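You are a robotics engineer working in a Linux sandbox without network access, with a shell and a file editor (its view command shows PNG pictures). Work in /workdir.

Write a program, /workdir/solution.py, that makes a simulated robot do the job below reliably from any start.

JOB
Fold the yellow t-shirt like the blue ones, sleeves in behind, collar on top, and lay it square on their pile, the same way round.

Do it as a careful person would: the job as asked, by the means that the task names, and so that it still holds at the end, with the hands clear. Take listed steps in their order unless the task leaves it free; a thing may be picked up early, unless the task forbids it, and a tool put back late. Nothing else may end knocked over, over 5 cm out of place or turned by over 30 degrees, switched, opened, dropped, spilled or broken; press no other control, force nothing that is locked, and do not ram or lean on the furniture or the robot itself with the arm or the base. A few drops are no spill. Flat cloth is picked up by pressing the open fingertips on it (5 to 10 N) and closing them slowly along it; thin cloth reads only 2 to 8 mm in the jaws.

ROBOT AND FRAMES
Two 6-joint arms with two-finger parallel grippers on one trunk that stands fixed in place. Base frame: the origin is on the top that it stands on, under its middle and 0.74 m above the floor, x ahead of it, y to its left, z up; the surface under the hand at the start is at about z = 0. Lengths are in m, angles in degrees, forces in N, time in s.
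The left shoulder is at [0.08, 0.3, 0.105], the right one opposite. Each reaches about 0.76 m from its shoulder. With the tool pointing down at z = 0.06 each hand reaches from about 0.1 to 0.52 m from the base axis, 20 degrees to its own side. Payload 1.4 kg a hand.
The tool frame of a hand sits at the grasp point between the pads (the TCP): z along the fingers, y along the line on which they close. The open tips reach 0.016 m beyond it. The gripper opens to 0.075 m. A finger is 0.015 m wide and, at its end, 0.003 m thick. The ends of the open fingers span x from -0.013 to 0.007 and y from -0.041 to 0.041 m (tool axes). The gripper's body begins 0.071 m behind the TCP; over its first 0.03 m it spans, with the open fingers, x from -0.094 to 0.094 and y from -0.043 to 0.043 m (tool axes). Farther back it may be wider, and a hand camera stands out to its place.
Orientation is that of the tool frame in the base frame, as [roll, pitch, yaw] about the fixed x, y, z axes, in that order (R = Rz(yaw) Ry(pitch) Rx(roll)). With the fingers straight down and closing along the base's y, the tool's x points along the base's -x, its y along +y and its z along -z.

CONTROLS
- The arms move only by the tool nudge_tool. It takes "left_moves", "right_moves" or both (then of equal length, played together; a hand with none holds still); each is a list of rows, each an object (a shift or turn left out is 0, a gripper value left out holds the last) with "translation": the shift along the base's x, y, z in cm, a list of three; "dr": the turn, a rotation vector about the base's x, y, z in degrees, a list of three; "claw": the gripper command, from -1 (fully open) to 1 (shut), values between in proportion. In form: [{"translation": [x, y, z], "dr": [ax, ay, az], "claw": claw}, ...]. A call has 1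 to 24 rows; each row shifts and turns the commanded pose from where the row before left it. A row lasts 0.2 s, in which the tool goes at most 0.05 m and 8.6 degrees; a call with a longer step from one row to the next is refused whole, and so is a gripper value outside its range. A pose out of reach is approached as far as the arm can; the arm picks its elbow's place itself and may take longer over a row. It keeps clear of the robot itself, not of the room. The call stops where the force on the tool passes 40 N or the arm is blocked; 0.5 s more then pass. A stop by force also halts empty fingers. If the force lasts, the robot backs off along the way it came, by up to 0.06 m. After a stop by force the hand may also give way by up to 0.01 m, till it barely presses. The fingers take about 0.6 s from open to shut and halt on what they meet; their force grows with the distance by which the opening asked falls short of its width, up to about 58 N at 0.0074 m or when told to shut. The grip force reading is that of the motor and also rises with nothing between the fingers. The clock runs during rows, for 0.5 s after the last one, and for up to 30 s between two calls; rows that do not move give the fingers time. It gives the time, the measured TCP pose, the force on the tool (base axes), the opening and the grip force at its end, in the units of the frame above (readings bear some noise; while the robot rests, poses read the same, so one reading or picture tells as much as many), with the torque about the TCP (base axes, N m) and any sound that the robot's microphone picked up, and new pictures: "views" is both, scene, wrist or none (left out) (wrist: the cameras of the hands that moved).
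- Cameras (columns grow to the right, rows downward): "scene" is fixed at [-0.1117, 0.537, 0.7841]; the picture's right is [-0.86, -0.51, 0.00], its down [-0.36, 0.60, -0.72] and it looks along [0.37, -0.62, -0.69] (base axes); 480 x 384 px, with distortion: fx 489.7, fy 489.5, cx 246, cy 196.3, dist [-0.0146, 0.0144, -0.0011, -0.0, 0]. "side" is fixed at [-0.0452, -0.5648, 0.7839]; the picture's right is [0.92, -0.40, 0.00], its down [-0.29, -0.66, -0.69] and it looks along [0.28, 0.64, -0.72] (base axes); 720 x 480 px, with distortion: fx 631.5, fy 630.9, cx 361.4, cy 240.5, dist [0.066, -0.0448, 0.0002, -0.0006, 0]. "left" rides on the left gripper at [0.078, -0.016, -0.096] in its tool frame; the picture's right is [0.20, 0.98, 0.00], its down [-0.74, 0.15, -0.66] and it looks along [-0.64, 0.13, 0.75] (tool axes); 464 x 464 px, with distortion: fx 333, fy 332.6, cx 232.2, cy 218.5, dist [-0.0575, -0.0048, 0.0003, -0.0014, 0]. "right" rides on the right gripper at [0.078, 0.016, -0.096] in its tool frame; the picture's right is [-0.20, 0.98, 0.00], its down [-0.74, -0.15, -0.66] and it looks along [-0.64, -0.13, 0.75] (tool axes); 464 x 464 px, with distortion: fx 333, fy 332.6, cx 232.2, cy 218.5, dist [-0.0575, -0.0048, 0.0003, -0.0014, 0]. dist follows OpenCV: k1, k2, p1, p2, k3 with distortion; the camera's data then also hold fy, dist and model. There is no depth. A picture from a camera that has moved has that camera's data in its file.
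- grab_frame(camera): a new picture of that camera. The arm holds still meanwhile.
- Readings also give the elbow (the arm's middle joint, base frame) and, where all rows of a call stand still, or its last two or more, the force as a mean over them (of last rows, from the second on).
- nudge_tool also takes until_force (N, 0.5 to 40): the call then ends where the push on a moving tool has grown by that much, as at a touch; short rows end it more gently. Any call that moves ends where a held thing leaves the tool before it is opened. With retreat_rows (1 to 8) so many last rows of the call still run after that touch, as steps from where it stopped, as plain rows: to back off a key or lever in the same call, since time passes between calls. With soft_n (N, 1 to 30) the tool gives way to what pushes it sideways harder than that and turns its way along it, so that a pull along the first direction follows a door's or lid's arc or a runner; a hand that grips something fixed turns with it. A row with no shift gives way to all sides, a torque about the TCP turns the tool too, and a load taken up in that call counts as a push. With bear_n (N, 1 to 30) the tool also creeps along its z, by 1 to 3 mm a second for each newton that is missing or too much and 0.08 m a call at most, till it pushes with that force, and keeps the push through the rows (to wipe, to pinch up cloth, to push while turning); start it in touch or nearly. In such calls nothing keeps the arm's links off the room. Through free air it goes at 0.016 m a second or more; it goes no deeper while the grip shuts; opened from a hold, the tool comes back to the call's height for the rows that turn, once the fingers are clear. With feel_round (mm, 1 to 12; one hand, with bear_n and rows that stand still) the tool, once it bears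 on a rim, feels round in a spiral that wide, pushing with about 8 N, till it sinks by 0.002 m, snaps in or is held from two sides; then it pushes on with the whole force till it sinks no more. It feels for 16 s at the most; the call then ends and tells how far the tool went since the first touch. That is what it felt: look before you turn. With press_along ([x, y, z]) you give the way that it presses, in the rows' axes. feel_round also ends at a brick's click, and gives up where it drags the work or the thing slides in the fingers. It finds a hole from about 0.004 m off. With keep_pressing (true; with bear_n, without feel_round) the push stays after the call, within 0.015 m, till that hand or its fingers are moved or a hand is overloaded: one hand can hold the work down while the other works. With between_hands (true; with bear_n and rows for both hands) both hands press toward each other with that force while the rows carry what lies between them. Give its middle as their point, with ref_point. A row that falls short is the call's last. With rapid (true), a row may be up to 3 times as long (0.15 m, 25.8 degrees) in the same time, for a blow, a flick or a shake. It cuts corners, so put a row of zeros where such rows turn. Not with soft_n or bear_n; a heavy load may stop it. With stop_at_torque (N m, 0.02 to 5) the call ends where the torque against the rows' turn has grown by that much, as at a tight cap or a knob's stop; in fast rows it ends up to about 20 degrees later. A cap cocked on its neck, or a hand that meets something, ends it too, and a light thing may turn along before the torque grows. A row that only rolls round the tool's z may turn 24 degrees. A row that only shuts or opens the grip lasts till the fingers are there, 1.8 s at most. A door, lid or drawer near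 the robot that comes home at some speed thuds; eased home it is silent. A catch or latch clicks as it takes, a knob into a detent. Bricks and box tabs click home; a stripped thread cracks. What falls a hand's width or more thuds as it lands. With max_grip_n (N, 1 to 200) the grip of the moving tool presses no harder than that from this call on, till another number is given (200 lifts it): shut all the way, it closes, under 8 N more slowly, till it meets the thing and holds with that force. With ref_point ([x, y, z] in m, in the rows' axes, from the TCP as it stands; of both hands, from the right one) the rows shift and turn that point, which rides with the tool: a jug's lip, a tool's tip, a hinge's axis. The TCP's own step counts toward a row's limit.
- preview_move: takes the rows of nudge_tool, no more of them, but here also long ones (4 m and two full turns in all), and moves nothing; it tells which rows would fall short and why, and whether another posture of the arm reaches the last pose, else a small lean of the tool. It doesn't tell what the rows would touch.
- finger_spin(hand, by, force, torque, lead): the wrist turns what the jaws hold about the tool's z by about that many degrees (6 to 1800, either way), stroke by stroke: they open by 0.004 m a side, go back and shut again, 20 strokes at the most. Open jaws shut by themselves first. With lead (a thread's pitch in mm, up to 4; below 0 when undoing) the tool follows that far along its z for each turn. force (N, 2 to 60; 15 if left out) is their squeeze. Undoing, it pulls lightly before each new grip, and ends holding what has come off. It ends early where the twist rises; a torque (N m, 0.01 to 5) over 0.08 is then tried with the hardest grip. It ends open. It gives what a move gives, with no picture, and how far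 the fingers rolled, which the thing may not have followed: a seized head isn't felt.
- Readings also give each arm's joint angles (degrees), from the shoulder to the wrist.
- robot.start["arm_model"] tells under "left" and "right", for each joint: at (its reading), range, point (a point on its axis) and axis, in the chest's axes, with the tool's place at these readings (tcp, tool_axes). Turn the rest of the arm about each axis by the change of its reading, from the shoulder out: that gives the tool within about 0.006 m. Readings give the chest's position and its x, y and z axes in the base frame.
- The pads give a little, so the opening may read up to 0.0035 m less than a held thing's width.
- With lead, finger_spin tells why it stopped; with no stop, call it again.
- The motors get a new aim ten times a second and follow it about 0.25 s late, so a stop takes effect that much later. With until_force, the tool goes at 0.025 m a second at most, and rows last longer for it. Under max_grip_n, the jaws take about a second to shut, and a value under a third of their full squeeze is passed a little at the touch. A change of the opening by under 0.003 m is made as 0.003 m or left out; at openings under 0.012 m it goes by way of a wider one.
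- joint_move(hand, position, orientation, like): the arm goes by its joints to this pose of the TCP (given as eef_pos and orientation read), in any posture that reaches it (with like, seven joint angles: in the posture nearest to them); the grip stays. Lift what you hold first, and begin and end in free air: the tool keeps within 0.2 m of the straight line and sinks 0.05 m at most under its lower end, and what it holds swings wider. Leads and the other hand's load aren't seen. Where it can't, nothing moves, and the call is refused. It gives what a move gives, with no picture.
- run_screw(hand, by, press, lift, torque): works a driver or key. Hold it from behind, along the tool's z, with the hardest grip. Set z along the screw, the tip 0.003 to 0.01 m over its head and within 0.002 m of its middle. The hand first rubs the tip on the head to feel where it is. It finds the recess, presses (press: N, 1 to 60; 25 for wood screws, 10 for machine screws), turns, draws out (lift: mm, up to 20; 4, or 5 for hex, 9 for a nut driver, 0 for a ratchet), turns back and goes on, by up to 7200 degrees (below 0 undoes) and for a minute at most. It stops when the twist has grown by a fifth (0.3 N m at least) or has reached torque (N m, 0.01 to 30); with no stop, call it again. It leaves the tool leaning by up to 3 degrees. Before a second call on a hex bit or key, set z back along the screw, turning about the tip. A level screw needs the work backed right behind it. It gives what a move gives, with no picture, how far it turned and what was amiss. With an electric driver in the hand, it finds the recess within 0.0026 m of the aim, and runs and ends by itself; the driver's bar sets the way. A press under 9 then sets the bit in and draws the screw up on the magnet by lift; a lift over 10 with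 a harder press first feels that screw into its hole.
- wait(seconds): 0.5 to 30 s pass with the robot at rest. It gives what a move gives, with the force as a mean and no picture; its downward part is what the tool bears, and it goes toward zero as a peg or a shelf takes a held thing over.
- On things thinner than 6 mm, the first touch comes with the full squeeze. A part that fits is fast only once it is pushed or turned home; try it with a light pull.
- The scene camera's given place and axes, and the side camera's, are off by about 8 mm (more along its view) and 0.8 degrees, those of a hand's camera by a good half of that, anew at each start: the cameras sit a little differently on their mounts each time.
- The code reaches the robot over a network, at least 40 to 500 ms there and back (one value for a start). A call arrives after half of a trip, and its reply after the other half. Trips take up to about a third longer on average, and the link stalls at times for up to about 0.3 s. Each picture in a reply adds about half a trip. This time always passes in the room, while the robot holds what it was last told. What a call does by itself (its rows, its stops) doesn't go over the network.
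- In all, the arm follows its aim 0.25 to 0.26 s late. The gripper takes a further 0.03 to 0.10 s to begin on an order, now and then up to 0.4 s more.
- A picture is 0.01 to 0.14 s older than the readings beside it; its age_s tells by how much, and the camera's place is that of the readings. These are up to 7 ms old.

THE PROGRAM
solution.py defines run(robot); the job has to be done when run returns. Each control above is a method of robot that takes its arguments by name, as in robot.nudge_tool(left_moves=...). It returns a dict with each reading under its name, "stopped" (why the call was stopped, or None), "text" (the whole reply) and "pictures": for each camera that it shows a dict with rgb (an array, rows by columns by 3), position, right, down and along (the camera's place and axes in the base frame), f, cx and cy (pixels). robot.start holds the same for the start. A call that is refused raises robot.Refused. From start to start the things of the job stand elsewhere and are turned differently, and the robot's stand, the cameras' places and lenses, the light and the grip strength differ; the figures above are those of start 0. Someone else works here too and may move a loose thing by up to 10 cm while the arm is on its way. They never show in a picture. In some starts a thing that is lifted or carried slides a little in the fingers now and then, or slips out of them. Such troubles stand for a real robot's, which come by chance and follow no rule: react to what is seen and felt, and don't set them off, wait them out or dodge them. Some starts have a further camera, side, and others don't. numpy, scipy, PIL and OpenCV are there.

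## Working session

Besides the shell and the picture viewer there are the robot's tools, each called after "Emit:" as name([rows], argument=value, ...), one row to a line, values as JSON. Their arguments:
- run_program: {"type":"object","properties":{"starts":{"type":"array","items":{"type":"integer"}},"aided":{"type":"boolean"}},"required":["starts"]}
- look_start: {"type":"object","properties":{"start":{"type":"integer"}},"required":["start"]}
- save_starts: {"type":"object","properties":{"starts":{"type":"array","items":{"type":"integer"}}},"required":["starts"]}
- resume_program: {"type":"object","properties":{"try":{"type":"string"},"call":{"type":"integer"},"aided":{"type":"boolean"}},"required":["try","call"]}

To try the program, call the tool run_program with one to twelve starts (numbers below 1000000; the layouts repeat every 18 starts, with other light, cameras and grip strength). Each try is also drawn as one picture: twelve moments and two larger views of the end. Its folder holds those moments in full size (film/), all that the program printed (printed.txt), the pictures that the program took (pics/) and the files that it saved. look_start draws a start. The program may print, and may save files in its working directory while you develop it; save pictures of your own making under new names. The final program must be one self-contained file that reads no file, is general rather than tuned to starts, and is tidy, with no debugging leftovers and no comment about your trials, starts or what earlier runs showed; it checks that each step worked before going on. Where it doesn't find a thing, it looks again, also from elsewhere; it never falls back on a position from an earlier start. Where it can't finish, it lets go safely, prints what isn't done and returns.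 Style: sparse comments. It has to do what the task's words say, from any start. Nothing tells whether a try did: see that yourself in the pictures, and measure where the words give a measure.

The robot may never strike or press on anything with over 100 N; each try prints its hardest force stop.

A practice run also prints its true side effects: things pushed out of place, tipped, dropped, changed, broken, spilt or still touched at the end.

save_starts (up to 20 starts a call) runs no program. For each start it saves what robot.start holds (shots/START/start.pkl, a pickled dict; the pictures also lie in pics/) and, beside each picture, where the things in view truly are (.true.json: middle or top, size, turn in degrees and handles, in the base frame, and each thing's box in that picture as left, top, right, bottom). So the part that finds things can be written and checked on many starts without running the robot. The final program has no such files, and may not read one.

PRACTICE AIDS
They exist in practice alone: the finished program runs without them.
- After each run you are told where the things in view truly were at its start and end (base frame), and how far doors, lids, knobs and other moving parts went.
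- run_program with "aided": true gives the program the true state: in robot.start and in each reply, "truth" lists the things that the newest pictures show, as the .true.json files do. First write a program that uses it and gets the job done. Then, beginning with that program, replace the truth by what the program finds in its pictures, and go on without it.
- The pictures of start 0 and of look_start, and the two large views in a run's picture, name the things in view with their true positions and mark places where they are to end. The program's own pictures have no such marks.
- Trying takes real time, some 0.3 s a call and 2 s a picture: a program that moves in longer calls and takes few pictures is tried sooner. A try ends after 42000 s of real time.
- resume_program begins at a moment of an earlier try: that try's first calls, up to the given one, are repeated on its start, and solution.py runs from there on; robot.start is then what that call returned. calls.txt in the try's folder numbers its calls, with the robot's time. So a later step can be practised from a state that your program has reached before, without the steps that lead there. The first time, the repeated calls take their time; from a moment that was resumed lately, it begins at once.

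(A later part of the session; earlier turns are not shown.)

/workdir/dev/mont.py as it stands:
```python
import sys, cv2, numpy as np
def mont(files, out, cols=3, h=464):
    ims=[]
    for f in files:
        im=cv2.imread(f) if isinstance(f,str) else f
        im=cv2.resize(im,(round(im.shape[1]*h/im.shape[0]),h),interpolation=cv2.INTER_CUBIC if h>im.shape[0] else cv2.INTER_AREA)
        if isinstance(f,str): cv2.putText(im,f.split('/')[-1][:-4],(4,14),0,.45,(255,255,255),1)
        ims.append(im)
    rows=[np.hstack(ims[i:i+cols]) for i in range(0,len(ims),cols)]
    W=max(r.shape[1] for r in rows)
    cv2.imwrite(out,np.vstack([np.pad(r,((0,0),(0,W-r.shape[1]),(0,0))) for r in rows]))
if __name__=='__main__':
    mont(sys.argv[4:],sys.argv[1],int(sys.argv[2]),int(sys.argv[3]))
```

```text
truly, at the start (base frame, m): yellow t-shirt middle [0.223, 0.044, 0.028], its own corners (two of the hem, then the upper outer ends) [[0.194, 0.105, 0.002], [0.26, 0.091, 0.002], [0.306, 0.057, 0.001], [0.2, 0.021, 0.001]], the middle of its top edge [0.293, 0.027, 0.02], 23% lying open; folded blue t-shirt middle [0.483, 0.136, 0.03], turned 175.0 degrees; folded blue t-shirt middle [0.487, 0.131, 0.01], turned 172.0 degrees
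truly, at the end (base frame, m): yellow t-shirt middle [0.205, -0.005, 0.015], its own corners (two of the hem, then the upper outer ends) [[0.176, 0.151, 0.008], [0.195, 0.047, 0.021], [0.154, -0.213, 0.01], [0.171, 0.181, 0.015]], the middle of its top edge [0.147, -0.045, 0.002], 34% lying open
5.5 r [ 0.225 -0.217  0.096] err [-2.  1.  3.] [ 1. -0. -1.] F [-1.6, -1.7, -2.4] op 0.0504 0.0
20s t=57.0 l [0.222 0.13  0.006] err [ 1. -2. 13.] [-0. -1.  1.] F [-0.2, -1.3, 9.9] op 0.0503 0.1
20s t=57.0 r [ 0.225 -0.217  0.006] err [ 0.  3. 14.] [ 1. -1. -0.] F [-1.2, 0.7, 9.2] op 0.0501 0.1
0s t=62.6 l [0.222 0.13  0.006] err [10. -3. 13.] [-0. -3.  0.] F [1.4, -0.2, 9.2] op 0.0062 26.9
0s t=62.6 r [ 0.225 -0.217  0.006] err [ 9.  3. 14.] [ 1. -3.  0.] F [1.6, 0.2, 7.4] op 0.0057 31.2
56s t=64.4 l [0.222 0.13  0.096] err [ 2. -0. -3.] [ 1. -0.  0.] F [-0.6, 0.0, -2.0] op 0.0053 49.6
56s t=64.4 r [ 0.225 -0.217  0.096] err [ 1. -1.  0.] [ 0. -0.  0.] F [0.5, -0.1, -1.5] op 0.0057 30.6
139s t=69.3 l [0.3  0.2  0.46] err [ -2. -27.  -1.] [-3.  2. -6.] F [-0.1, -4.5, -7.8] op 0.0053 49.8
139s t=69.3 r [ 0.3  -0.2   0.46] err [-1. 22.  8.] [ 2. -1.  5.] F [-0.9, 3.4, -6.2] op 0.0056 31.5
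   TRUTH {'centre': [0.308, 0.021, 0.466], 'top_z': 0.517, 'own_corners': [[0.29, 0.148, 0.471], [0.301, 0.078, 0.491], [0.276, -0.171, 0.435], [0.272, 0.165, 0.439]], 'lies_open': 0.21, 'neck': [0.278, -0.016, 0.474]}
175s t=75.0 l [0.17 0.2  0.03] err [ 20. -20.   9.] [-5. -1.  3.] F [2.1, -3.7, 1.3] op 0.005 49.6
175s t=75.0 r [ 0.17 -0.2   0.03] err [18. 20. 12.] [ 5. -1. -3.] F [4.2, 4.7, 1.0] op 0.0055 30.6
!! None ["left hand out of reach, approached as far as the arm can: row 23 (row 23: the arm would meet the robot's body; short by 0.015 m and 3.0 degrees)", "right hand out of reach, approached as far as the arm can: row 23 (row 23: the arm would meet the robot's body; short by 0.013 m and 3.0 degrees)"]
31s t=76.5 l [0.19  0.18  0.039] err [-4. 11.  1.] [3. 0. 0.] F [1.6, -1.5, 0.7] op 0.0451 0.1
31s t=76.5 r [ 0.188 -0.18   0.042] err [ -2. -13.  -1.] [-3. -0. -0.] F [2.2, 2.1, 0.6] op 0.0455 0.0
17s t=77.7 l [0.19  0.18  0.119] err [-11.  18.  -6.] [5. 2. 0.] F [-1.0, 1.2, -3.7] op 0.0451 0.2
17s t=77.7 r [ 0.188 -0.18   0.122] err [ -8. -18.  -6.] [-5.  1. -0.] F [-0.8, -0.7, -2.7] op 0.0455 0.0
9s t=80.8 l [0.261 0.44  0.2  ] err [-13.  17.  -9.] [-2.  6.  4.] F [-0.5, -2.9, -3.9] op 0.0451 0.1
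9s t=80.8 r [ 0.261 -0.44   0.2  ] err [ -8. -18.  -2.] [-0.  5. -2.] F [1.1, 0.3, -0.9] op 0.0455 0.1
   TRUTH {'centre': [0.205, -0.005, 0.015], 'top_z': 0.045, 'own_corners': [[0.176, 0.151, 0.008], [0.195, 0.047, 0.021], [0.154, -0.213, 0.01], [0.171, 0.181, 0.015]], 'lies_open': 0.34, 'neck': [0.147, -0.045, 0.002]}
real 1202.2283284664154 Tue Dec 29 02:03:58 2026

start 12: the program ran to its end; ended at 112 s after 40 calls; force stops 1, the hardest at 40 N; side effects: none; picture: runs/006_start12/film.png
truly, at the start (base frame, m): yellow t-shirt middle [0.138, -0.062, 0.028], its own corners (two of the hem, then the upper outer ends) [[0.113, 0.001, 0.002], [0.178, -0.016, 0.002], [0.222, -0.053, 0.001], [0.114, -0.083, 0.001]], the middle of its top edge [0.207, -0.082, 0.02], 23% lying open; folded blue t-shirt middle [0.429, 0.096, 0.03], turned 162.0 degrees; folded blue t-shirt middle [0.431, 0.093, 0.01], turned 159.0 degrees
truly, at the end (base frame, m): yellow t-shirt middle [0.352, -0.017, 0.021], its own corners (two of the hem, then the upper outer ends) [[0.265, 0.118, 0.013], [0.224, -0.118, 0.047], [0.435, -0.187, 0.014], [0.459, 0.178, 0.058]], the middle of its top edge [0.496, -0.029, 0.002], 71% lying open; folded blue t-shirt middle [0.428, 0.096, 0.03], turned 162.0 degrees; folded blue t-shirt middle [0.431, 0.093, 0.01], turned 159.0 degrees
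'lies_open': 0.65, 'neck': [0.254, -0.007, 0.007]}
5s t=82.9 l [0.396 0.067 0.151] err [-8. 17. -1.] [ 1.  3. -1.] F [-7.3, 3.7, -4.5] op 0.0503 0.1
5s t=82.9 r [ 0.363 -0.145  0.096] err [ -6. -16.   0.] [0. 3. 0.] F [-4.9, -2.0, -1.9] op 0.0496 0.0
7s t=84.3 l [0.396 0.067 0.061] err [-8. 17.  5.] [ 0.  3. -1.] F [-4.2, 2.7, -0.9] op 0.0503 0.1
7s t=84.3 r [ 0.363 -0.145  0.006] err [ -2. -14.  11.] [1. 2. 0.] F [-0.1, -0.5, 8.6] op 0.0495 0.1
0s t=95.9 l [0.396 0.067 0.061] err [-8. 16.  2.] [ 0.  4. -1.] F [-2.7, 2.3, -0.2] op 0.0024 33.3
0s t=95.9 r [ 0.363 -0.145  0.006] err [ 5. -6. 11.] [3. 1. 0.] F [1.3, 0.1, 5.5] op 0.0029 51.5
14s t=96.9 l [0.396 0.067 0.151] err [ -5.  16. -11.] [ 2.  4. -1.] F [-4.1, 1.0, -3.1] op 0.0024 33.3
14s t=96.9 r [ 0.363 -0.145  0.096] err [ -5. -12.  -8.] [1. 4. 0.] F [-2.7, -0.8, -2.3] op 0.0029 50.8
54s t=101.5 l [0.3   0.115 0.46 ] err [-7. 16. -4.] [4. 2. 2.] F [0.8, -0.8, 3.2] op 0.0022 32.9
54s t=101.5 r [ 0.3   -0.115  0.46 ] err [ -5. -13.  -6.] [-3.  3. -2.] F [0.9, 2.1, 4.2] op 0.0029 50.9
   TRUTH {'centre': [0.292, -0.016, 0.271], 'top_z': 0.477, 'own_corners': [[0.311, 0.113, 0.47], [0.302, -0.112, 0.471], [0.32, -0.148, 0.164], [0.334, 0.148, 0.153]], 'lies_open': 0.2, 'neck': [0.274, -0.028, 0.1]}
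53s t=106.7 l [0.17  0.115 0.03 ] err [64. 10. 39.] [ 3.  0. 13.] F [2.2, -2.7, 0.8] op 0.0022 32.0
53s t=106.7 r [ 0.17  -0.115  0.03 ] err [48. -7. 18.] [ -2.  -0. -10.] F [3.8, 4.3, 0.7] op 0.0029 51.1
!! None ['left hand out of reach, approached as far as the arm can: row 22 (row 22: the arm would meet the other arm; short by 0.029 m and 3.0 degrees)']
11s t=107.7 l [0.234 0.125 0.069] err [-1.  2. -1.] [ 0. -0. -0.] F [2.0, -0.7, -0.1] op 0.0449 0.1
11s t=107.7 r [ 0.218 -0.122  0.048] err [-2. -3. -1.] [-0.  0.  0.] F [1.2, 1.4, 0.0] op 0.0454 0.0
6s t=108.7 l [0.234 0.125 0.149] err [-3.  6. -4.] [ 1.  1. -0.] F [0.1, 1.1, -1.7] op 0.0449 0.1
6s t=108.7 r [ 0.218 -0.122  0.128] err [-5. -6. -5.] [-1.  1.  0.] F [-0.7, -0.1, -2.6] op 0.0454 0.0
6s t=111.9 l [0.261 0.44  0.2  ] err [-3.  5.  2.] [0. 2. 0.] F [1.8, -0.6, 2.4] op 0.0449 0.1
6s t=111.9 r [ 0.261 -0.44   0.2  ] err [-4. -6.  2.] [ 0.  2. -1.] F [1.1, -1.2, 3.1] op 0.0454 0.1
   TRUTH {'centre': [0.352, -0.017, 0.021], 'top_z': 0.066, 'own_corners': [[0.265, 0.118, 0.013], [0.224, -0.118, 0.047], [0.435, -0.187, 0.014], [0.459, 0.178, 0.058]], 'lies_open': 0.71, 'neck': [0.496, -0.029, 0.002]}
real 1705.2339568138123 Tue Dec 29 02:04:38 2026

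start 15: the program ran to its end; ended at 102 s after 40 calls; force stops 0; side effects: none; picture: runs/006_start15/film.png
truly, at the start (base frame, m): yellow t-shirt middle [0.275, -0.087, 0.028], its own corners (two of the hem, then the upper outer ends) [[0.237, -0.031, 0.002], [0.304, -0.034, 0.002], [0.355, -0.06, 0.001], [0.256, -0.113, 0.001]], the middle of its top edge [0.347, -0.092, 0.02], 23% lying open; folded blue t-shirt middle [0.497, 0.088, 0.03], turned -143.0 degrees; folded blue t-shirt middle [0.499, 0.089, 0.01], turned -146.0 degrees
truly, at the end (base frame, m): yellow t-shirt middle [0.259, -0.019, 0.019], its own corners (two of the hem, then the upper outer ends) [[0.245, 0.12, 0.002], [0.227, -0.084, 0.02], [0.427, -0.094, 0.003], [0.301, 0.018, 0.028]], the middle of its top edge [0.266, -0.017, 0.002], 31% lying open
.212, 0.01]], 'lies_open': 0.36, 'neck': [0.28, 0.002, 0.013]}
8s t=78.4 l [0.188 0.212 0.096] err [0. 9. 2.] [ 0. -3.  1.] F [0.4, 0.8, 1.1] op 0.0496 0.0
8s t=78.4 r [0.321 0.035 0.096] err [ -5. -12.   2.] [-2.  1.  0.] F [-3.8, -4.4, -2.8] op 0.0504 0.0
8s t=79.8 l [0.188 0.212 0.006] err [-2. 10. 11.] [ 1. -3.  0.] F [-0.1, -0.9, 16.4] op 0.0496 0.1
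8s t=79.8 r [0.321 0.035 0.006] err [ -6. -10.  16.] [-2.  1.  0.] F [4.6, 4.8, 7.0] op 0.0504 0.1
0s t=85.5 l [0.188 0.212 0.006] err [-16.   7.   9.] [0. 2. 0.] F [-3.4, -2.9, 15.3] op 0.0032 56.1
0s t=85.5 r [0.321 0.035 0.006] err [-6. -8. 16.] [-1.  2.  0.] F [1.2, 1.4, 5.4] op 0.0036 10.1
20s t=86.7 l [0.188 0.212 0.096] err [-4.  9. -4.] [ 1. -1. -0.] F [-1.3, -0.2, -3.1] op 0.0032 56.1
20s t=86.7 r [0.321 0.035 0.096] err [ -8. -11. -10.] [-3.  3.  0.] F [0.5, 0.1, -1.5] op 0.0036 10.4
64s t=90.9 l [0.3   0.115 0.46 ] err [-2.  9. -0.] [1. 1. 0.] F [-2.3, -1.6, -6.2] op 0.0032 56.0
64s t=90.9 r [ 0.3   -0.115  0.46 ] err [-3.  1.  7.] [-0.  1. -0.] F [0.7, 2.2, 1.3] op 0.0036 9.8
   TRUTH {'centre': [0.293, -0.002, 0.411], 'top_z': 0.518, 'own_corners': [[0.304, 0.119, 0.444], [0.296, -0.091, 0.502], [0.319, -0.086, 0.184], [0.357, 0.062, 0.482]], 'lies_open': 0.15, 'neck': [0.247, -0.011, 0.365]}
95s t=96.3 l [0.17  0.115 0.03 ] err [72.  4. 47.] [ 1. -1. 14.] F [1.3, -4.4, -0.3] op 0.0032 55.7
95s t=96.3 r [ 0.17  -0.115  0.03 ] err [49.  4. 23.] [ -1.  -1. -10.] F [3.0, 4.2, 0.8] op 0.0032 8.7
!! None ['left hand out of reach, approached as far as the arm can: row 22 (row 22: the arm would meet the other arm; short by 0.036 m and 4.0 degrees)']
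15s t=97.3 l [0.242 0.12  0.077] err [ 1.  2. -0.] [ 1. -0.  0.] F [0.8, -0.9, 0.0] op 0.0452 0.0
15s t=97.3 r [ 0.22  -0.111  0.053] err [-5. -6. -2.] [-1.  1. -0.] F [1.0, 1.7, 0.0] op 0.0448 0.1
13s t=98.4 l [0.242 0.12  0.157] err [-3.  7. -4.] [1. 1. 0.] F [-0.8, 1.4, -2.8] op 0.0452 0.0
13s t=98.4 r [ 0.22  -0.111  0.133] err [ -6. -11.  -7.] [-2.  2.  0.] F [-2.3, -1.9, -3.3] op 0.0448 0.0
7s t=101.6 l [0.261 0.44  0.2  ] err [-2.  6.  0.] [1. 2. 1.] F [2.0, 0.1, 3.4] op 0.0452 0.0
7s t=101.6 r [ 0.261 -0.44   0.2  ] err [ -6. -16.   0.] [ 1.  3. -1.] F [1.5, -0.4, 1.5] op 0.0448 0.1
   TRUTH {'centre': [0.259, -0.019, 0.019], 'top_z': 0.056, 'own_corners': [[0.245, 0.12, 0.002], [0.227, -0.084, 0.02], [0.427, -0.094, 0.003], [0.301, 0.018, 0.028]], 'lies_open': 0.31, 'neck': [0.266, -0.017, 0.002]}
real 1567.0666317939758 Tue Dec 29 02:04:35 2026

start 7: the program ran to its end; ended at 88 s after 30 calls; force stops 1, the hardest at 40 N; side effects: none; picture: runs/006_start7/film.png
truly, at the start (base frame, m): yellow t-shirt middle [0.216, -0.072, 0.028], its own corners (two of the hem, then the upper outer ends) [[0.171, -0.022, 0.002], [0.238, -0.016, 0.002], [0.292, -0.035, 0.001], [0.201, -0.1, 0.001]], the middle of its top edge [0.288, -0.068, 0.02], 23% lying open; folded blue t-shirt middle [0.487, 0.101, 0.03], turned -148.0 degrees; folded blue t-shirt middle [0.493, 0.101, 0.01], turned -151.0 degrees
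truly, at the end (base frame, m): yellow t-shirt middle [0.402, -0.122, 0.015], its own corners (two of the hem, then the upper outer ends) [[0.439, -0.102, 0.053], [0.197, -0.136, 0.045], [0.454, -0.251, 0.01], [0.576, -0.041, 0.006]], the middle of its top edge [0.469, -0.189, 0.01], 40% lying open; folded blue t-shirt middle [0.487, 0.101, 0.03], turned -148.0 degrees
], 'lies_open': 0.66, 'neck': [0.259, -0.019, 0.006]}
7s t=61.0 l [0.403 0.061 0.166] err [-4. 18.  0.] [ 2.  2. -1.] F [-5.6, 3.6, -3.8] op 0.0502 0.0
7s t=61.0 r [ 0.403 -0.142  0.096] err [ -5. -13.   2.] [-0.  2.  1.] F [-0.8, -0.7, 0.8] op 0.0496 0.0
11s t=62.6 l [0.403 0.061 0.076] err [-7. 17.  5.] [ 1.  4. -1.] F [-0.3, 0.1, 1.1] op 0.0502 0.1
11s t=62.6 r [ 0.403 -0.142  0.006] err [ -4. -12.  15.] [-0.  2.  1.] F [2.1, 0.3, 6.8] op 0.0496 0.0
0s t=68.5 l [0.403 0.061 0.076] err [-7. 17.  3.] [ 1.  4. -1.] F [-0.6, 0.5, -0.1] op 0.0 38.2
0s t=68.5 r [ 0.403 -0.142  0.006] err [-1. -8. 14.] [1. 2. 1.] F [1.7, 0.6, 5.6] op 0.0035 23.3
31s t=70.2 l [0.403 0.061 0.166] err [-3. 17. -8.] [ 2.  4. -1.] F [-3.1, 0.4, -2.4] op 0.0 38.1
31s t=70.2 r [ 0.403 -0.142  0.096] err [ -6. -11.  -9.] [-0.  5.  1.] F [-4.0, -1.2, -3.3] op 0.0032 22.4
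71s t=74.7 l [0.3   0.115 0.46 ] err [-6. 15. -6.] [4. 2. 2.] F [-0.1, 1.4, -4.5] op 0.0 37.6
71s t=74.7 r [ 0.3   -0.115  0.46 ] err [ -3. -13. -11.] [-4.  3. -2.] F [-0.6, -0.2, -3.3] op 0.0032 22.9
   TRUTH {'centre': [0.306, -0.126, 0.201], 'top_z': 0.448, 'own_corners': [[0.38, -0.067, 0.196], [0.327, -0.119, 0.437], [0.395, -0.125, 0.171], [0.28, -0.044, 0.009]], 'lies_open': 0.16, 'neck': [0.311, -0.183, 0.071]}
72s t=80.6 l [0.17  0.115 0.03 ] err [43. 16. 19.] [ 4. -0.  9.] F [2.7, -1.7, -0.2] op 0.0 38.4
72s t=80.6 r [ 0.17  -0.115  0.03 ] err [ 63. -10.  38.] [ -3.  -0. -12.] F [2.7, 1.7, 0.2] op 0.0032 22.5
!! None ['right hand out of reach, approached as far as the arm can: row 22 (row 22: the arm would meet the other arm; short by 0.027 m and 3.0 degrees)']
19s t=82.1 l [0.213 0.131 0.049] err [-0.  0.  0.] [ 0.  0. -0.] F [1.2, -1.1, 0.1] op 0.0454 0.1
19s t=82.1 r [ 0.233 -0.125  0.068] err [-1. -1. -1.] [-0.  0. -0.] F [1.8, 2.8, 0.0] op 0.0454 0.0
8s t=83.3 l [0.213 0.131 0.129] err [-1.  1. -6.] [-0. -0. -0.] F [-0.4, 1.4, -3.1] op 0.0454 0.1
8s t=83.3 r [ 0.233 -0.125  0.148] err [-0. -2. -6.] [-0.  0. -0.] F [-0.2, -0.8, -2.9] op 0.0454 0.1
8s t=86.9 l [0.261 0.44  0.2  ] err [-1. -3. -0.] [ 0.  0. -0.] F [2.1, -0.8, 2.5] op 0.0454 0.0
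8s t=86.9 r [ 0.261 -0.44   0.2  ] err [ 0. -1.  3.] [-1.  1.  0.] F [0.5, 0.7, 1.1] op 0.0454 0.0
   TRUTH {'centre': [0.402, -0.122, 0.015], 'top_z': 0.072, 'own_corners': [[0.439, -0.102, 0.053], [0.197, -0.136, 0.045], [0.454, -0.251, 0.01], [0.576, -0.041, 0.006]], 'lies_open': 0.4, 'neck': [0.469, -0.189, 0.01]}
real 1349.8993647098541 Tue Dec 29 02:03:55 2026

start 8: the program ran to its end; ended at 83 s after 31 calls; force stops 0; side effects: none; picture: runs/006_start8/film.png
truly, at the start (base frame, m): yellow t-shirt middle [0.214, -0.042, 0.028], its own corners (two of the hem, then the upper outer ends) [[0.181, 0.017, 0.002], [0.247, 0.008, 0.002], [0.296, -0.023, 0.001], [0.193, -0.066, 0.001]], the middle of its top edge [0.285, -0.054, 0.02], 23% lying open; folded blue t-shirt middle [0.494, 0.023, 0.03], turned 162.0 degrees; folded blue t-shirt middle [0.496, 0.019, 0.01], turned 159.0 degrees
truly, at the end (base frame, m): yellow t-shirt middle [0.27, 0.008, 0.013], its own corners (two of the hem, then the upper outer ends) [[0.453, 0.131, 0.041], [0.438, -0.129, 0.002], [0.192, -0.193, 0.005], [0.163, 0.197, 0.01]], the middle of its top edge [0.152, 0.0, 0.002], 71% lying open
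] op 0.0504 0.0
8s t=52.8 r [ 0.216 -0.214  0.096] err [ 0. -3. -1.] [ 1. -1. -0.] F [0.6, -0.7, -0.4] op 0.0497 0.1
14s t=54.2 l [0.235 0.134 0.006] err [ 0. -3. 12.] [-1. -0.  0.] F [0.7, -0.9, 12.7] op 0.0504 0.2
14s t=54.2 r [ 0.216 -0.214  0.006] err [ 2. -1. 14.] [ 1. -1. -0.] F [-2.6, 1.8, 16.0] op 0.0493 0.0
0s t=66.0 l [0.235 0.134 0.006] err [ 5. -2. 12.] [-1. -2.  0.] F [1.1, -1.1, 9.9] op 0.0038 60.3
0s t=66.0 r [ 0.216 -0.214  0.006] err [16. -2. 15.] [ 0. -5.  0.] F [0.2, 0.3, 15.0] op 0.008 11.8
44s t=67.8 l [0.235 0.134 0.096] err [ 2.  3. -4.] [ 0. -0.  0.] F [-1.7, 1.6, -3.0] op 0.0038 59.7
44s t=67.8 r [ 0.216 -0.214  0.096] err [-0. -6. -2.] [ 0. -1.  0.] F [-0.1, 0.0, -1.8] op 0.0049 60.1
102s t=71.9 l [0.3  0.2  0.46] err [ -1. -20.  -6.] [-1.  1. -5.] F [-1.2, -6.4, -8.0] op 0.0038 60.2
102s t=71.9 r [ 0.3  -0.2   0.46] err [-3. 12. -5.] [ 1. -1.  4.] F [-1.3, 4.1, -7.7] op 0.0049 60.1
   TRUTH {'centre': [0.315, 0.004, 0.398], 'top_z': 0.5, 'own_corners': [[0.335, 0.14, 0.227], [0.31, -0.115, 0.209], [0.29, -0.183, 0.44], [0.28, 0.173, 0.438]], 'lies_open': 0.16, 'neck': [0.285, -0.017, 0.446]}
129s t=77.4 l [0.17 0.2  0.03] err [ 18. -12.   8.] [-3. -0.  3.] F [2.3, -2.5, 1.4] op 0.0038 59.9
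129s t=77.4 r [ 0.17 -0.2   0.03] err [23. 11.  6.] [ 4. -1. -4.] F [2.1, 3.7, 0.4] op 0.0046 60.1
!! None ["left hand out of reach, approached as far as the arm can: row 23 (row 23: the arm would meet the robot's body; short by 0.016 m and 3.0 degrees)", "right hand out of reach, approached as far as the arm can: row 23 (row 23: the arm would meet the robot's body; short by 0.019 m and 4.0 degrees)"]
20s t=79.0 l [0.188 0.188 0.038] err [-1.  6. -1.] [1. 0. 0.] F [1.7, -2.1, -0.2] op 0.0451 0.0
20s t=79.0 r [ 0.193 -0.188  0.036] err [ 1. -5.  1.] [-2. -1. -0.] F [1.1, 1.5, 0.9] op 0.0448 0.0
2s t=80.0 l [0.188 0.188 0.118] err [-5. 12. -7.] [3. 1. 0.] F [0.0, 0.5, -2.0] op 0.0451 0.1
2s t=80.0 r [ 0.193 -0.188  0.116] err [ -6. -12.  -5.] [-3.  1.  0.] F [-0.9, -0.8, -2.2] op 0.0448 0.0
6s t=83.1 l [0.261 0.44  0.2  ] err [-3. 12. -1.] [-0.  3.  2.] F [1.5, -0.8, 2.2] op 0.0451 0.2
6s t=83.1 r [ 0.261 -0.44   0.2  ] err [ -7. -11.   0.] [ 0.  3. -2.] F [0.6, 1.1, -0.2] op 0.0448 0.1
   TRUTH {'centre': [0.27, 0.008, 0.013], 'top_z': 0.057, 'own_corners': [[0.453, 0.131, 0.041], [0.438, -0.129, 0.002], [0.192, -0.193, 0.005], [0.163, 0.197, 0.01]], 'lies_open': 0.71, 'neck': [0.152, 0.0, 0.002]}
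real 1139.423326253891 Tue Dec 29 02:04:38 2026

start 1: the program ran to its end; ended at 91 s after 30 calls; force stops 0; side effects: none; picture: runs/006_start1/film.png
truly, at the start (base frame, m): yellow t-shirt middle [0.259, -0.016, 0.028], its own corners (two of the hem, then the upper outer ends) [[0.233, 0.046, 0.002], [0.298, 0.03, 0.002], [0.343, -0.005, 0.001], [0.236, -0.038, 0.001]], the middle of its top edge [0.329, -0.035, 0.02], 23% lying open; folded blue t-shirt middle [0.554, -0.04, 0.03], turned -180.0 degrees; folded blue t-shirt middle [0.559, -0.046, 0.01], turned 177.0 degrees
truly, at the end (base frame, m): yellow t-shirt middle [0.27, 0.007, 0.017], its own corners (two of the hem, then the upper outer ends) [[0.251, 0.113, 0.009], [0.259, -0.124, 0.014], [0.443, -0.095, 0.008], [0.264, 0.127, 0.013]], the middle of its top edge [0.321, 0.082, 0.002], 42% lying open
], 'lies_open': 0.38, 'neck': [0.217, -0.037, 0.034]}
9s t=63.7 l [0.188 0.175 0.096] err [-8. 20.  1.] [ 3. -3.  0.] F [0.7, 1.8, -0.8] op 0.0494 0.1
9s t=63.7 r [0.334 0.009 0.096] err [ -8. -19.   2.] [-4.  3.  0.] F [-1.9, -1.4, 0.1] op 0.0498 0.0
10s t=65.4 l [0.188 0.175 0.006] err [-9. 22. 11.] [ 4. -3. -0.] F [-0.9, -2.8, 19.8] op 0.0494 0.1
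10s t=65.4 r [0.334 0.009 0.006] err [ -9. -18.  16.] [-3.  3.  0.] F [2.7, 0.8, 8.2] op 0.0498 0.0
0s t=71.3 l [0.188 0.175 0.006] err [-25.  21.  10.] [3. 2. 0.] F [-4.5, -4.2, 16.7] op 0.003 50.2
0s t=71.3 r [0.334 0.009 0.006] err [-10. -15.  15.] [-2.  3.  0.] F [2.6, 2.3, 7.4] op 0.0023 12.6
30s t=73.1 l [0.188 0.175 0.096] err [-14.  26.  -9.] [ 4. -2. -0.] F [-0.3, 0.2, -1.7] op 0.003 50.1
30s t=73.1 r [0.334 0.009 0.096] err [-11. -18. -10.] [-4.  5.  0.] F [-2.1, -2.1, -2.5] op 0.0023 12.6
64s t=77.3 l [0.3   0.115 0.46 ] err [-13.  24.  -4.] [4. 2. 2.] F [-2.8, -1.7, -6.4] op 0.003 50.5
64s t=77.3 r [ 0.3   -0.115  0.46 ] err [-11. -14.  -0.] [-3.  2. -2.] F [-1.8, -0.1, -6.5] op 0.0023 12.6
   TRUTH {'centre': [0.295, 0.02, 0.378], 'top_z': 0.502, 'own_corners': [[0.295, 0.136, 0.455], [0.301, -0.091, 0.489], [0.277, -0.095, 0.182], [0.295, 0.132, 0.467]], 'lies_open': 0.17, 'neck': [0.255, 0.088, 0.305]}
92s t=83.2 l [0.17  0.115 0.03 ] err [55. 19. 29.] [ 5.  0. 12.] F [0.9, -1.4, 0.8] op 0.003 49.9
92s t=83.2 r [ 0.17  -0.115  0.03 ] err [ 47. -14.  17.] [ -5.  -0. -10.] F [3.1, 3.4, 1.1] op 0.0023 12.7
!! None ['left hand out of reach, approached as far as the arm can: row 22 (row 22: the arm would meet the other arm; short by 0.017 m and 2.0 degrees)']
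31s t=84.9 l [0.225 0.134 0.059] err [-0.  1. -0.] [ 0. -0. -0.] F [1.5, -1.4, 0.4] op 0.0452 0.1
31s t=84.9 r [ 0.217 -0.13   0.047] err [-2. -2. -0.] [-0.  0. -0.] F [1.9, 1.4, 0.1] op 0.0448 0.0
11s t=86.2 l [0.225 0.134 0.139] err [-2.  5. -5.] [ 1.  1. -0.] F [-1.1, 1.3, -2.0] op 0.0452 0.0
11s t=86.2 r [ 0.217 -0.13   0.127] err [-6. -7. -5.] [-1.  1.  0.] F [0.0, -0.8, -2.5] op 0.0448 0.1
7s t=89.8 l [0.261 0.44  0.2  ] err [1. 6. 2.] [ 1.  1. -0.] F [1.0, -0.2, 3.3] op 0.0452 0.0
7s t=89.8 r [ 0.261 -0.44   0.2  ] err [-7. -6.  2.] [-0.  1. -1.] F [2.2, 0.3, 2.5] op 0.0448 0.0
   TRUTH {'centre': [0.27, 0.007, 0.017], 'top_z': 0.05, 'own_corners': [[0.251, 0.113, 0.009], [0.259, -0.124, 0.014], [0.443, -0.095, 0.008], [0.264, 0.127, 0.013]], 'lies_open': 0.42, 'neck': [0.321, 0.082, 0.002]}
real 1532.450609445572 Tue Dec 29 02:04:32 2026

start 13: the program ran to its end; ended at 82 s after 30 calls; force stops 0; side effects: none; picture: runs/006_start13/film.png
truly, at the start (base frame, m): yellow t-shirt middle [0.279, -0.036, 0.028], its own corners (two of the hem, then the upper outer ends) [[0.221, -0.069, 0.002], [0.229, -0.003, 0.002], [0.259, 0.046, 0.001], [0.304, -0.057, 0.001]], the middle of its top edge [0.29, 0.036, 0.02], 23% lying open; folded blue t-shirt middle [0.319, 0.223, 0.03], turned -88.0 degrees; folded blue t-shirt middle [0.325, 0.228, 0.01], turned -91.0 degrees; green napkin middle [0.441, -0.426, 0.019], its own corners [[0.454, -0.422, 0.001], [0.481, -0.54, 0.026], [0.506, -0.47, 0.032], [0.342, -0.342, 0.001]], 24% lying open; napkin holder middle [0.27, -0.7, 0.009], turned -90.0 degrees
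truly, at the end (base frame, m): yellow t-shirt middle [0.355, 0.003, 0.009], its own corners (two of the hem, then the upper outer ends) [[0.23, 0.127, 0.048], [0.234, -0.109, 0.025], [0.465, -0.132, 0.02], [0.458, 0.163, 0.002]], the middle of its top edge [0.508, -0.024, 0.002], 69% lying open; green napkin middle [0.441, -0.426, 0.019], its own corners [[0.454, -0.422, 0.001], [0.481, -0.54, 0.026], [0.506, -0.47, 0.032], [0.342, -0.342, 0.001]], 24% lying open; folded blue t-shirt middle [0.325, 0.228, 0.01], turned -91.0 degrees; folded blue t-shirt middle [0.338, 0.217, 0.03], turned -76.0 degrees; turned post middle [0.093, -0.631, 0.042], turned -90.0 degrees; napkin holder middle [0.27, -0.7, 0.009], turned -90.0 degrees; turned post middle [0.093, -0.677, 0.042], turned -90.0 degrees; drilled post block middle [0.093, -0.7, 0.011], turned -90.0 degrees; turned post middle [0.093, -0.723, 0.042], turned -90.0 degrees; turned post middle [0.093, -0.769, 0.042], turned -90.0 degrees
 0.204, 0.013]], 'lies_open': 0.74, 'neck': [0.155, -0.015, 0.002]}
7s t=56.6 l [0.439 0.112 0.096] err [-1. 11. -3.] [-0.  1. -1.] F [-1.5, 0.9, 0.4] op 0.0502 0.1
7s t=56.6 r [ 0.413 -0.149  0.096] err [-2. -9.  2.] [-0.  1.  1.] F [0.7, 0.4, -0.1] op 0.0504 0.0
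9s t=58.3 l [0.439 0.112 0.006] err [ 1.  8. 14.] [-1.  1. -1.] F [0.3, 1.1, 6.7] op 0.05 0.0
9s t=58.3 r [ 0.413 -0.149  0.006] err [  0. -10.  13.] [-0.  1.  1.] F [-1.4, -0.4, 5.2] op 0.0502 0.1
0s t=64.1 l [0.439 0.112 0.006] err [ 4.  4. 14.] [-2. -0. -1.] F [0.8, -0.5, 5.4] op 0.0022 60.1
0s t=64.1 r [ 0.413 -0.149  0.006] err [ 3. -5. 13.] [1. 1. 1.] F [-1.3, -0.6, 3.9] op 0.0027 10.9
27s t=65.6 l [0.439 0.112 0.096] err [ 2.  6. -8.] [-1.  2. -1.] F [-0.6, -0.3, -2.8] op 0.0022 59.6
27s t=65.6 r [ 0.413 -0.149  0.096] err [-1. -5. -7.] [0. 3. 1.] F [-3.3, -0.3, -3.5] op 0.0027 10.5
70s t=69.8 l [0.3   0.115 0.46 ] err [ 1.  5. -7.] [2. 2. 1.] F [1.3, 1.2, -2.0] op 0.0022 59.9
70s t=69.8 r [ 0.3   -0.115  0.46 ] err [-1. -4. -7.] [-2.  2. -1.] F [0.5, 0.3, -2.8] op 0.0025 10.4
   TRUTH {'centre': [0.307, -0.005, 0.247], 'top_z': 0.463, 'own_corners': [[0.318, 0.117, 0.445], [0.304, -0.112, 0.463], [0.326, -0.159, 0.154], [0.344, 0.152, 0.126]], 'lies_open': 0.17, 'neck': [0.295, -0.019, 0.074]}
69s t=75.5 l [0.17  0.115 0.03 ] err [58.  6. 24.] [ 1.  1. 12.] F [3.7, -3.7, 0.1] op 0.0022 60.3
69s t=75.5 r [ 0.17  -0.115  0.03 ] err [50. -6. 22.] [ -2.  -0. -10.] F [3.5, 4.0, 1.2] op 0.0025 10.3
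!! None ['left hand out of reach, approached as far as the arm can: row 22 (row 22: the arm would meet the other arm; short by 0.012 m and 1.0 degrees)']
21s t=77.2 l [0.228 0.121 0.054] err [-1.  2. -1.] [ 0. -0. -0.] F [1.3, -1.0, -1.5] op 0.0452 0.1
21s t=77.2 r [ 0.22  -0.121  0.052] err [-2. -2. -2.] [-0.  0.  0.] F [1.3, 1.4, 0.8] op 0.0455 0.1
4s t=78.4 l [0.228 0.121 0.134] err [-3.  3. -3.] [ 1.  0. -1.] F [-1.1, 1.9, -2.9] op 0.0452 0.1
4s t=78.4 r [ 0.22  -0.121  0.132] err [-2. -1. -5.] [-1.  1.  0.] F [1.5, -1.6, -2.7] op 0.0455 0.0
7s t=81.8 l [0.261 0.44  0.2  ] err [-2.  1.  3.] [ 1.  1. -1.] F [3.0, 0.4, 2.9] op 0.0452 0.0
7s t=81.8 r [ 0.261 -0.44   0.2  ] err [-0. -1. -1.] [-0.  1. -0.] F [2.2, 0.6, 4.2] op 0.0455 0.1
   TRUTH {'centre': [0.355, 0.003, 0.009], 'top_z': 0.048, 'own_corners': [[0.23, 0.127, 0.048], [0.234, -0.109, 0.025], [0.465, -0.132, 0.02], [0.458, 0.163, 0.002]], 'lies_open': 0.69, 'neck': [0.508, -0.024, 0.002]}
real 1244.0450041294098 Tue Dec 29 02:04:35 2026

start 3: the program ran to its end; ended at 100 s after 41 calls; force stops 0; side effects: attic tee is still touched; picture: runs/006_start3/film.png
truly, at the start (base frame, m): yellow t-shirt middle [0.187, -0.018, 0.028], its own corners (two of the hem, then the upper outer ends) [[0.179, 0.048, 0.002], [0.237, 0.015, 0.002], [0.27, -0.032, 0.001], [0.158, -0.033, 0.001]], the middle of its top edge [0.249, -0.056, 0.02], 23% lying open; folded blue t-shirt middle [0.472, -0.034, 0.01], turned 125.0 degrees; folded blue t-shirt middle [0.473, -0.028, 0.03], turned 128.0 degrees
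truly, at the end (base frame, m): yellow t-shirt middle [0.242, -0.046, 0.011], its own corners (two of the hem, then the upper outer ends) [[0.26, 0.153, 0.005], [0.288, -0.018, 0.002], [0.104, -0.211, 0.002], [0.408, 0.059, 0.02]], the middle of its top edge [0.332, -0.155, 0.005], 56% lying open; turned post middle [-0.088, 0.522, 0.042], turned 135.0 degrees; turned post middle [-0.12, 0.554, 0.042], turned 135.0 degrees
.271 -0.028  0.096] err [ 10. -13.   7.] [ 2. -1. -2.] F [0.6, 0.7, 0.2] op 0.0 40.7
!! stopped in row 1 (left hand): the arm was blocked (arm near the other arm); the commanded pose is now the measured one ['left hand out of reach, approached as far as the arm can: row 1 (row 1: the arm would meet the other arm; short by 0.005 m and 3.0 degrees)', 'right hand out of reach, approached as far as the arm can: row 1 (row 1: the arm would meet the other arm; short by 0.011 m and 2.0 degrees)']
16s t=85.8 l [0.3   0.115 0.46 ] err [ -39.   26. -370.] [ 60.  29. -45.] F [0.8, -0.3, 0.0] op 0.0 40.8
16s t=85.8 r [ 0.3   -0.115  0.46 ] err [ -19.   72. -357.] [-35.  54.  -7.] F [-0.2, 0.1, 0.6] op 0.0 40.6
!! stopped in row 2 (left hand): the arm was blocked (arm near the other arm); the commanded pose is now the measured one []
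   TRUTH {'centre': [0.242, -0.046, 0.011], 'top_z': 0.05, 'own_corners': [[0.26, 0.153, 0.005], [0.288, -0.018, 0.002], [0.104, -0.211, 0.002], [0.408, 0.059, 0.02]], 'lies_open': 0.56, 'neck': [0.332, -0.155, 0.005]}
79s t=91.9 l [0.411 0.115 0.273] err [ 2.  3. -6.] [ 1.  0. -0.] F [-3.3, 2.7, -5.2] op 0.0 40.6
79s t=91.9 r [ 0.411 -0.115  0.273] err [ 4. -0. -1.] [-0. -0. -0.] F [-1.4, 0.1, -2.6] op 0.0 41.0
25s t=94.0 l [0.17  0.115 0.03 ] err [88.  3. 62.] [ 1.  0. 16.] F [1.4, -0.7, -0.3] op 0.0 41.4
25s t=94.0 r [ 0.17  -0.115  0.03 ] err [80. -1. 54.] [ -0.  -0. -15.] F [3.9, 1.5, 2.5] op 0.0 41.1
!! None ['left hand out of reach, approached as far as the arm can: row 7 (row 7: the arm would meet the other arm; short by 0.016 m and 1.0 degrees)']
24s t=95.3 l [0.258 0.118 0.092] err [ 0. -1.  1.] [-0. -0.  0.] F [1.5, -1.1, 0.0] op 0.0454 0.0
24s t=95.3 r [ 0.25  -0.116  0.084] err [-2. -1. -2.] [-0.  0. -0.] F [2.0, 0.8, 1.2] op 0.0445 0.0
!! margin left -0.1252244602767263
14s t=96.5 l [0.258 0.118 0.172] err [ 0. -0. -1.] [-1. -1.  0.] F [-2.4, 1.8, -3.1] op 0.0454 0.0
14s t=96.5 r [ 0.25  -0.116  0.164] err [-0. -1. -8.] [-0.  0. -0.] F [-1.5, -2.2, -3.1] op 0.0445 0.0
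38s t=99.6 l [0.261 0.44  0.2  ] err [-0. -2.  3.] [ 0. -1.  1.] F [1.3, -0.3, 2.9] op 0.0454 0.1
38s t=99.6 r [ 0.261 -0.44   0.2  ] err [-4.  2. -2.] [ 0. -0. -1.] F [2.0, 0.3, 3.4] op 0.0445 0.1
   TRUTH {'centre': [0.242, -0.046, 0.011], 'top_z': 0.05, 'own_corners': [[0.26, 0.153, 0.005], [0.288, -0.018, 0.002], [0.104, -0.211, 0.002], [0.408, 0.059, 0.02]], 'lies_open': 0.56, 'neck': [0.332, -0.155, 0.005]}
real 1461.2941057682037 Tue Dec 29 02:03:59 2026

start 5: the program ran to its end; ended at 79 s after 31 calls; force stops 0; side effects: none; picture: runs/006_start5/film.png
truly, at the start (base frame, m): yellow t-shirt middle [0.206, -0.076, 0.028], its own corners (two of the hem, then the upper outer ends) [[0.243, -0.02, 0.002], [0.265, -0.083, 0.002], [0.26, -0.14, 0.001], [0.174, -0.068, 0.001]], the middle of its top edge [0.227, -0.145, 0.02], 23% lying open; folded blue t-shirt middle [0.46, -0.148, 0.03], turned 143.0 degrees; folded blue t-shirt middle [0.463, -0.158, 0.01], turned 140.0 degrees
truly, at the end (base frame, m): yellow t-shirt middle [0.255, -0.021, 0.009], its own corners (two of the hem, then the upper outer ends) [[0.401, 0.146, 0.004], [0.368, -0.058, 0.017], [0.17, -0.216, 0.009], [0.182, 0.167, 0.001]], the middle of its top edge [0.221, -0.046, 0.003], 65% lying open; turned post middle [-0.088, 0.451, 0.042], turned 135.0 degrees; folded blue t-shirt middle [0.46, -0.148, 0.03], turned 143.0 degrees; folded blue t-shirt middle [0.463, -0.158, 0.01], turned 140.0 degrees; turned post middle [-0.12, 0.484, 0.042], turned 135.0 degrees; drilled post block middle [-0.136, 0.5, 0.011], turned 135.0 degrees; turned post middle [-0.153, 0.516, 0.042], turned 135.0 degrees
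0.  0.  0.] F [1.6, -1.4, 11.4] op 0.0503 0.1
12s t=57.0 r [ 0.271 -0.207  0.006] err [-3. -2. 16.] [ 1. -1. -0.] F [-1.9, 0.2, 8.0] op 0.05 0.0
0s t=59.2 l [0.167 0.124 0.006] err [-7. -3. 14.] [-1.  1.  0.] F [-0.5, -1.5, 10.9] op 0.0031 55.8
0s t=59.2 r [ 0.271 -0.207  0.006] err [ 5.  1. 16.] [ 1. -3.  0.] F [0.9, -0.2, 7.7] op 0.0051 55.9
44s t=60.8 l [0.167 0.124 0.096] err [-5. -0. -1.] [-0.  1. -0.] F [-1.5, 1.9, -2.5] op 0.0031 55.2
44s t=60.8 r [ 0.271 -0.207  0.096] err [-2. -0.  2.] [-0. -1.  1.] F [-1.8, -2.3, -3.0] op 0.0051 55.7
155s t=66.3 l [0.3  0.2  0.46] err [ -3. -13.   4.] [-1. -0. -3.] F [-0.5, -3.7, -6.0] op 0.0031 56.1
155s t=66.3 r [ 0.3  -0.2   0.46] err [-7. 10.  6.] [ 1. -1.  3.] F [1.1, 1.8, 2.8] op 0.0051 55.9
   TRUTH {'centre': [0.322, -0.001, 0.403], 'top_z': 0.484, 'own_corners': [[0.343, 0.143, 0.253], [0.336, -0.114, 0.233], [0.3, -0.184, 0.429], [0.31, 0.189, 0.431]], 'lies_open': 0.17, 'neck': [0.312, -0.016, 0.402]}
159s t=71.9 l [0.17 0.2  0.03] err [ 15. -15.  10.] [-4.  0.  4.] F [1.6, -3.2, 1.0] op 0.0031 55.8
159s t=71.9 r [ 0.17 -0.2   0.03] err [15. 13. 15.] [ 4. -1. -4.] F [0.7, 2.3, 1.5] op 0.0048 55.8
!! None ["left hand out of reach, approached as far as the arm can: row 23 (row 23: the arm would meet the robot's body; short by 0.015 m and 3.0 degrees)", "right hand out of reach, approached as far as the arm can: row 23 (row 23: the arm would meet the robot's body; short by 0.016 m and 3.0 degrees)"]
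48s t=73.7 l [0.185 0.185 0.04 ] err [ 1. -3. -0.] [-1.  0.  0.] F [0.1, 0.4, -0.4] op 0.0452 0.0
48s t=73.7 r [ 0.185 -0.186  0.045] err [-2. -8. -1.] [-2. -0.  0.] F [0.8, 1.5, 1.1] op 0.0449 0.0
!! None ["left hand out of reach, approached as far as the arm can: row 1 (row 1: the arm can't take that pose from this posture; short by 0.0 m and 4.0 degrees)"]
13s t=74.8 l [0.186 0.182 0.12 ] err [-6. 17. -8.] [1. 1. 0.] F [-1.7, -1.0, -3.0] op 0.0452 0.0
13s t=74.8 r [ 0.184 -0.194  0.124] err [-3. -6. -5.] [-1.  1.  0.] F [-2.3, 0.0, -2.7] op 0.0449 0.1
8s t=78.2 l [0.261 0.44  0.2  ] err [-5. 22. -1.] [ 0.  1. -0.] F [1.6, -1.0, 0.6] op 0.0452 0.0
8s t=78.2 r [ 0.261 -0.44   0.2  ] err [-2. -4. -2.] [0. 2. 0.] F [0.5, -1.5, 3.1] op 0.0449 0.0
   TRUTH {'centre': [0.255, -0.021, 0.009], 'top_z': 0.037, 'own_corners': [[0.401, 0.146, 0.004], [0.368, -0.058, 0.017], [0.17, -0.216, 0.009], [0.182, 0.167, 0.001]], 'lies_open': 0.65, 'neck': [0.221, -0.046, 0.003]}
real 1075.7826039791107 Tue Dec 29 02:03:55 2026
```

```bash
cd /workdir; ls runs; grep -h real runs/005*/printed.txt
```

```text
002_start0
003_start0
004_start0
004_start16
004_start3
004_start8
006_start1
006_start10
006_start12
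006_start13
006_start14
006_start15
006_start16
006_start17
006_start3
006_start5
006_start7
006_start8grep: runs/005*/printed.txt: No such file or directory
```

```bash
cd /workdir
python3 - <<'EOF'
import sys,glob; sys.path.insert(0,'/workdir/dev')
from mont import mont
import re
for s in (13,12,8,10):
    print(s,[f.split('/')[-1][:3] for f in sorted(glob.glob(f'runs/006_start{s}/pics/*_side.png'))])
F=[]
for s in (13,12,8,10):
    fs=sorted(glob.glob(f'runs/006_start{s}/pics/*_side.png'))[1:]
    F+=(fs+fs[-1:])[:4] if s!=12 else fs
mont([f for f in F],'v/a.png',4,320)
EOF
```

```text
13 ['000', '013', '026', '039']
12 ['000', '013', '026', '039', '051']
8 ['000', '013', '026', '039']
10 ['000', '013', '026', '039']
```

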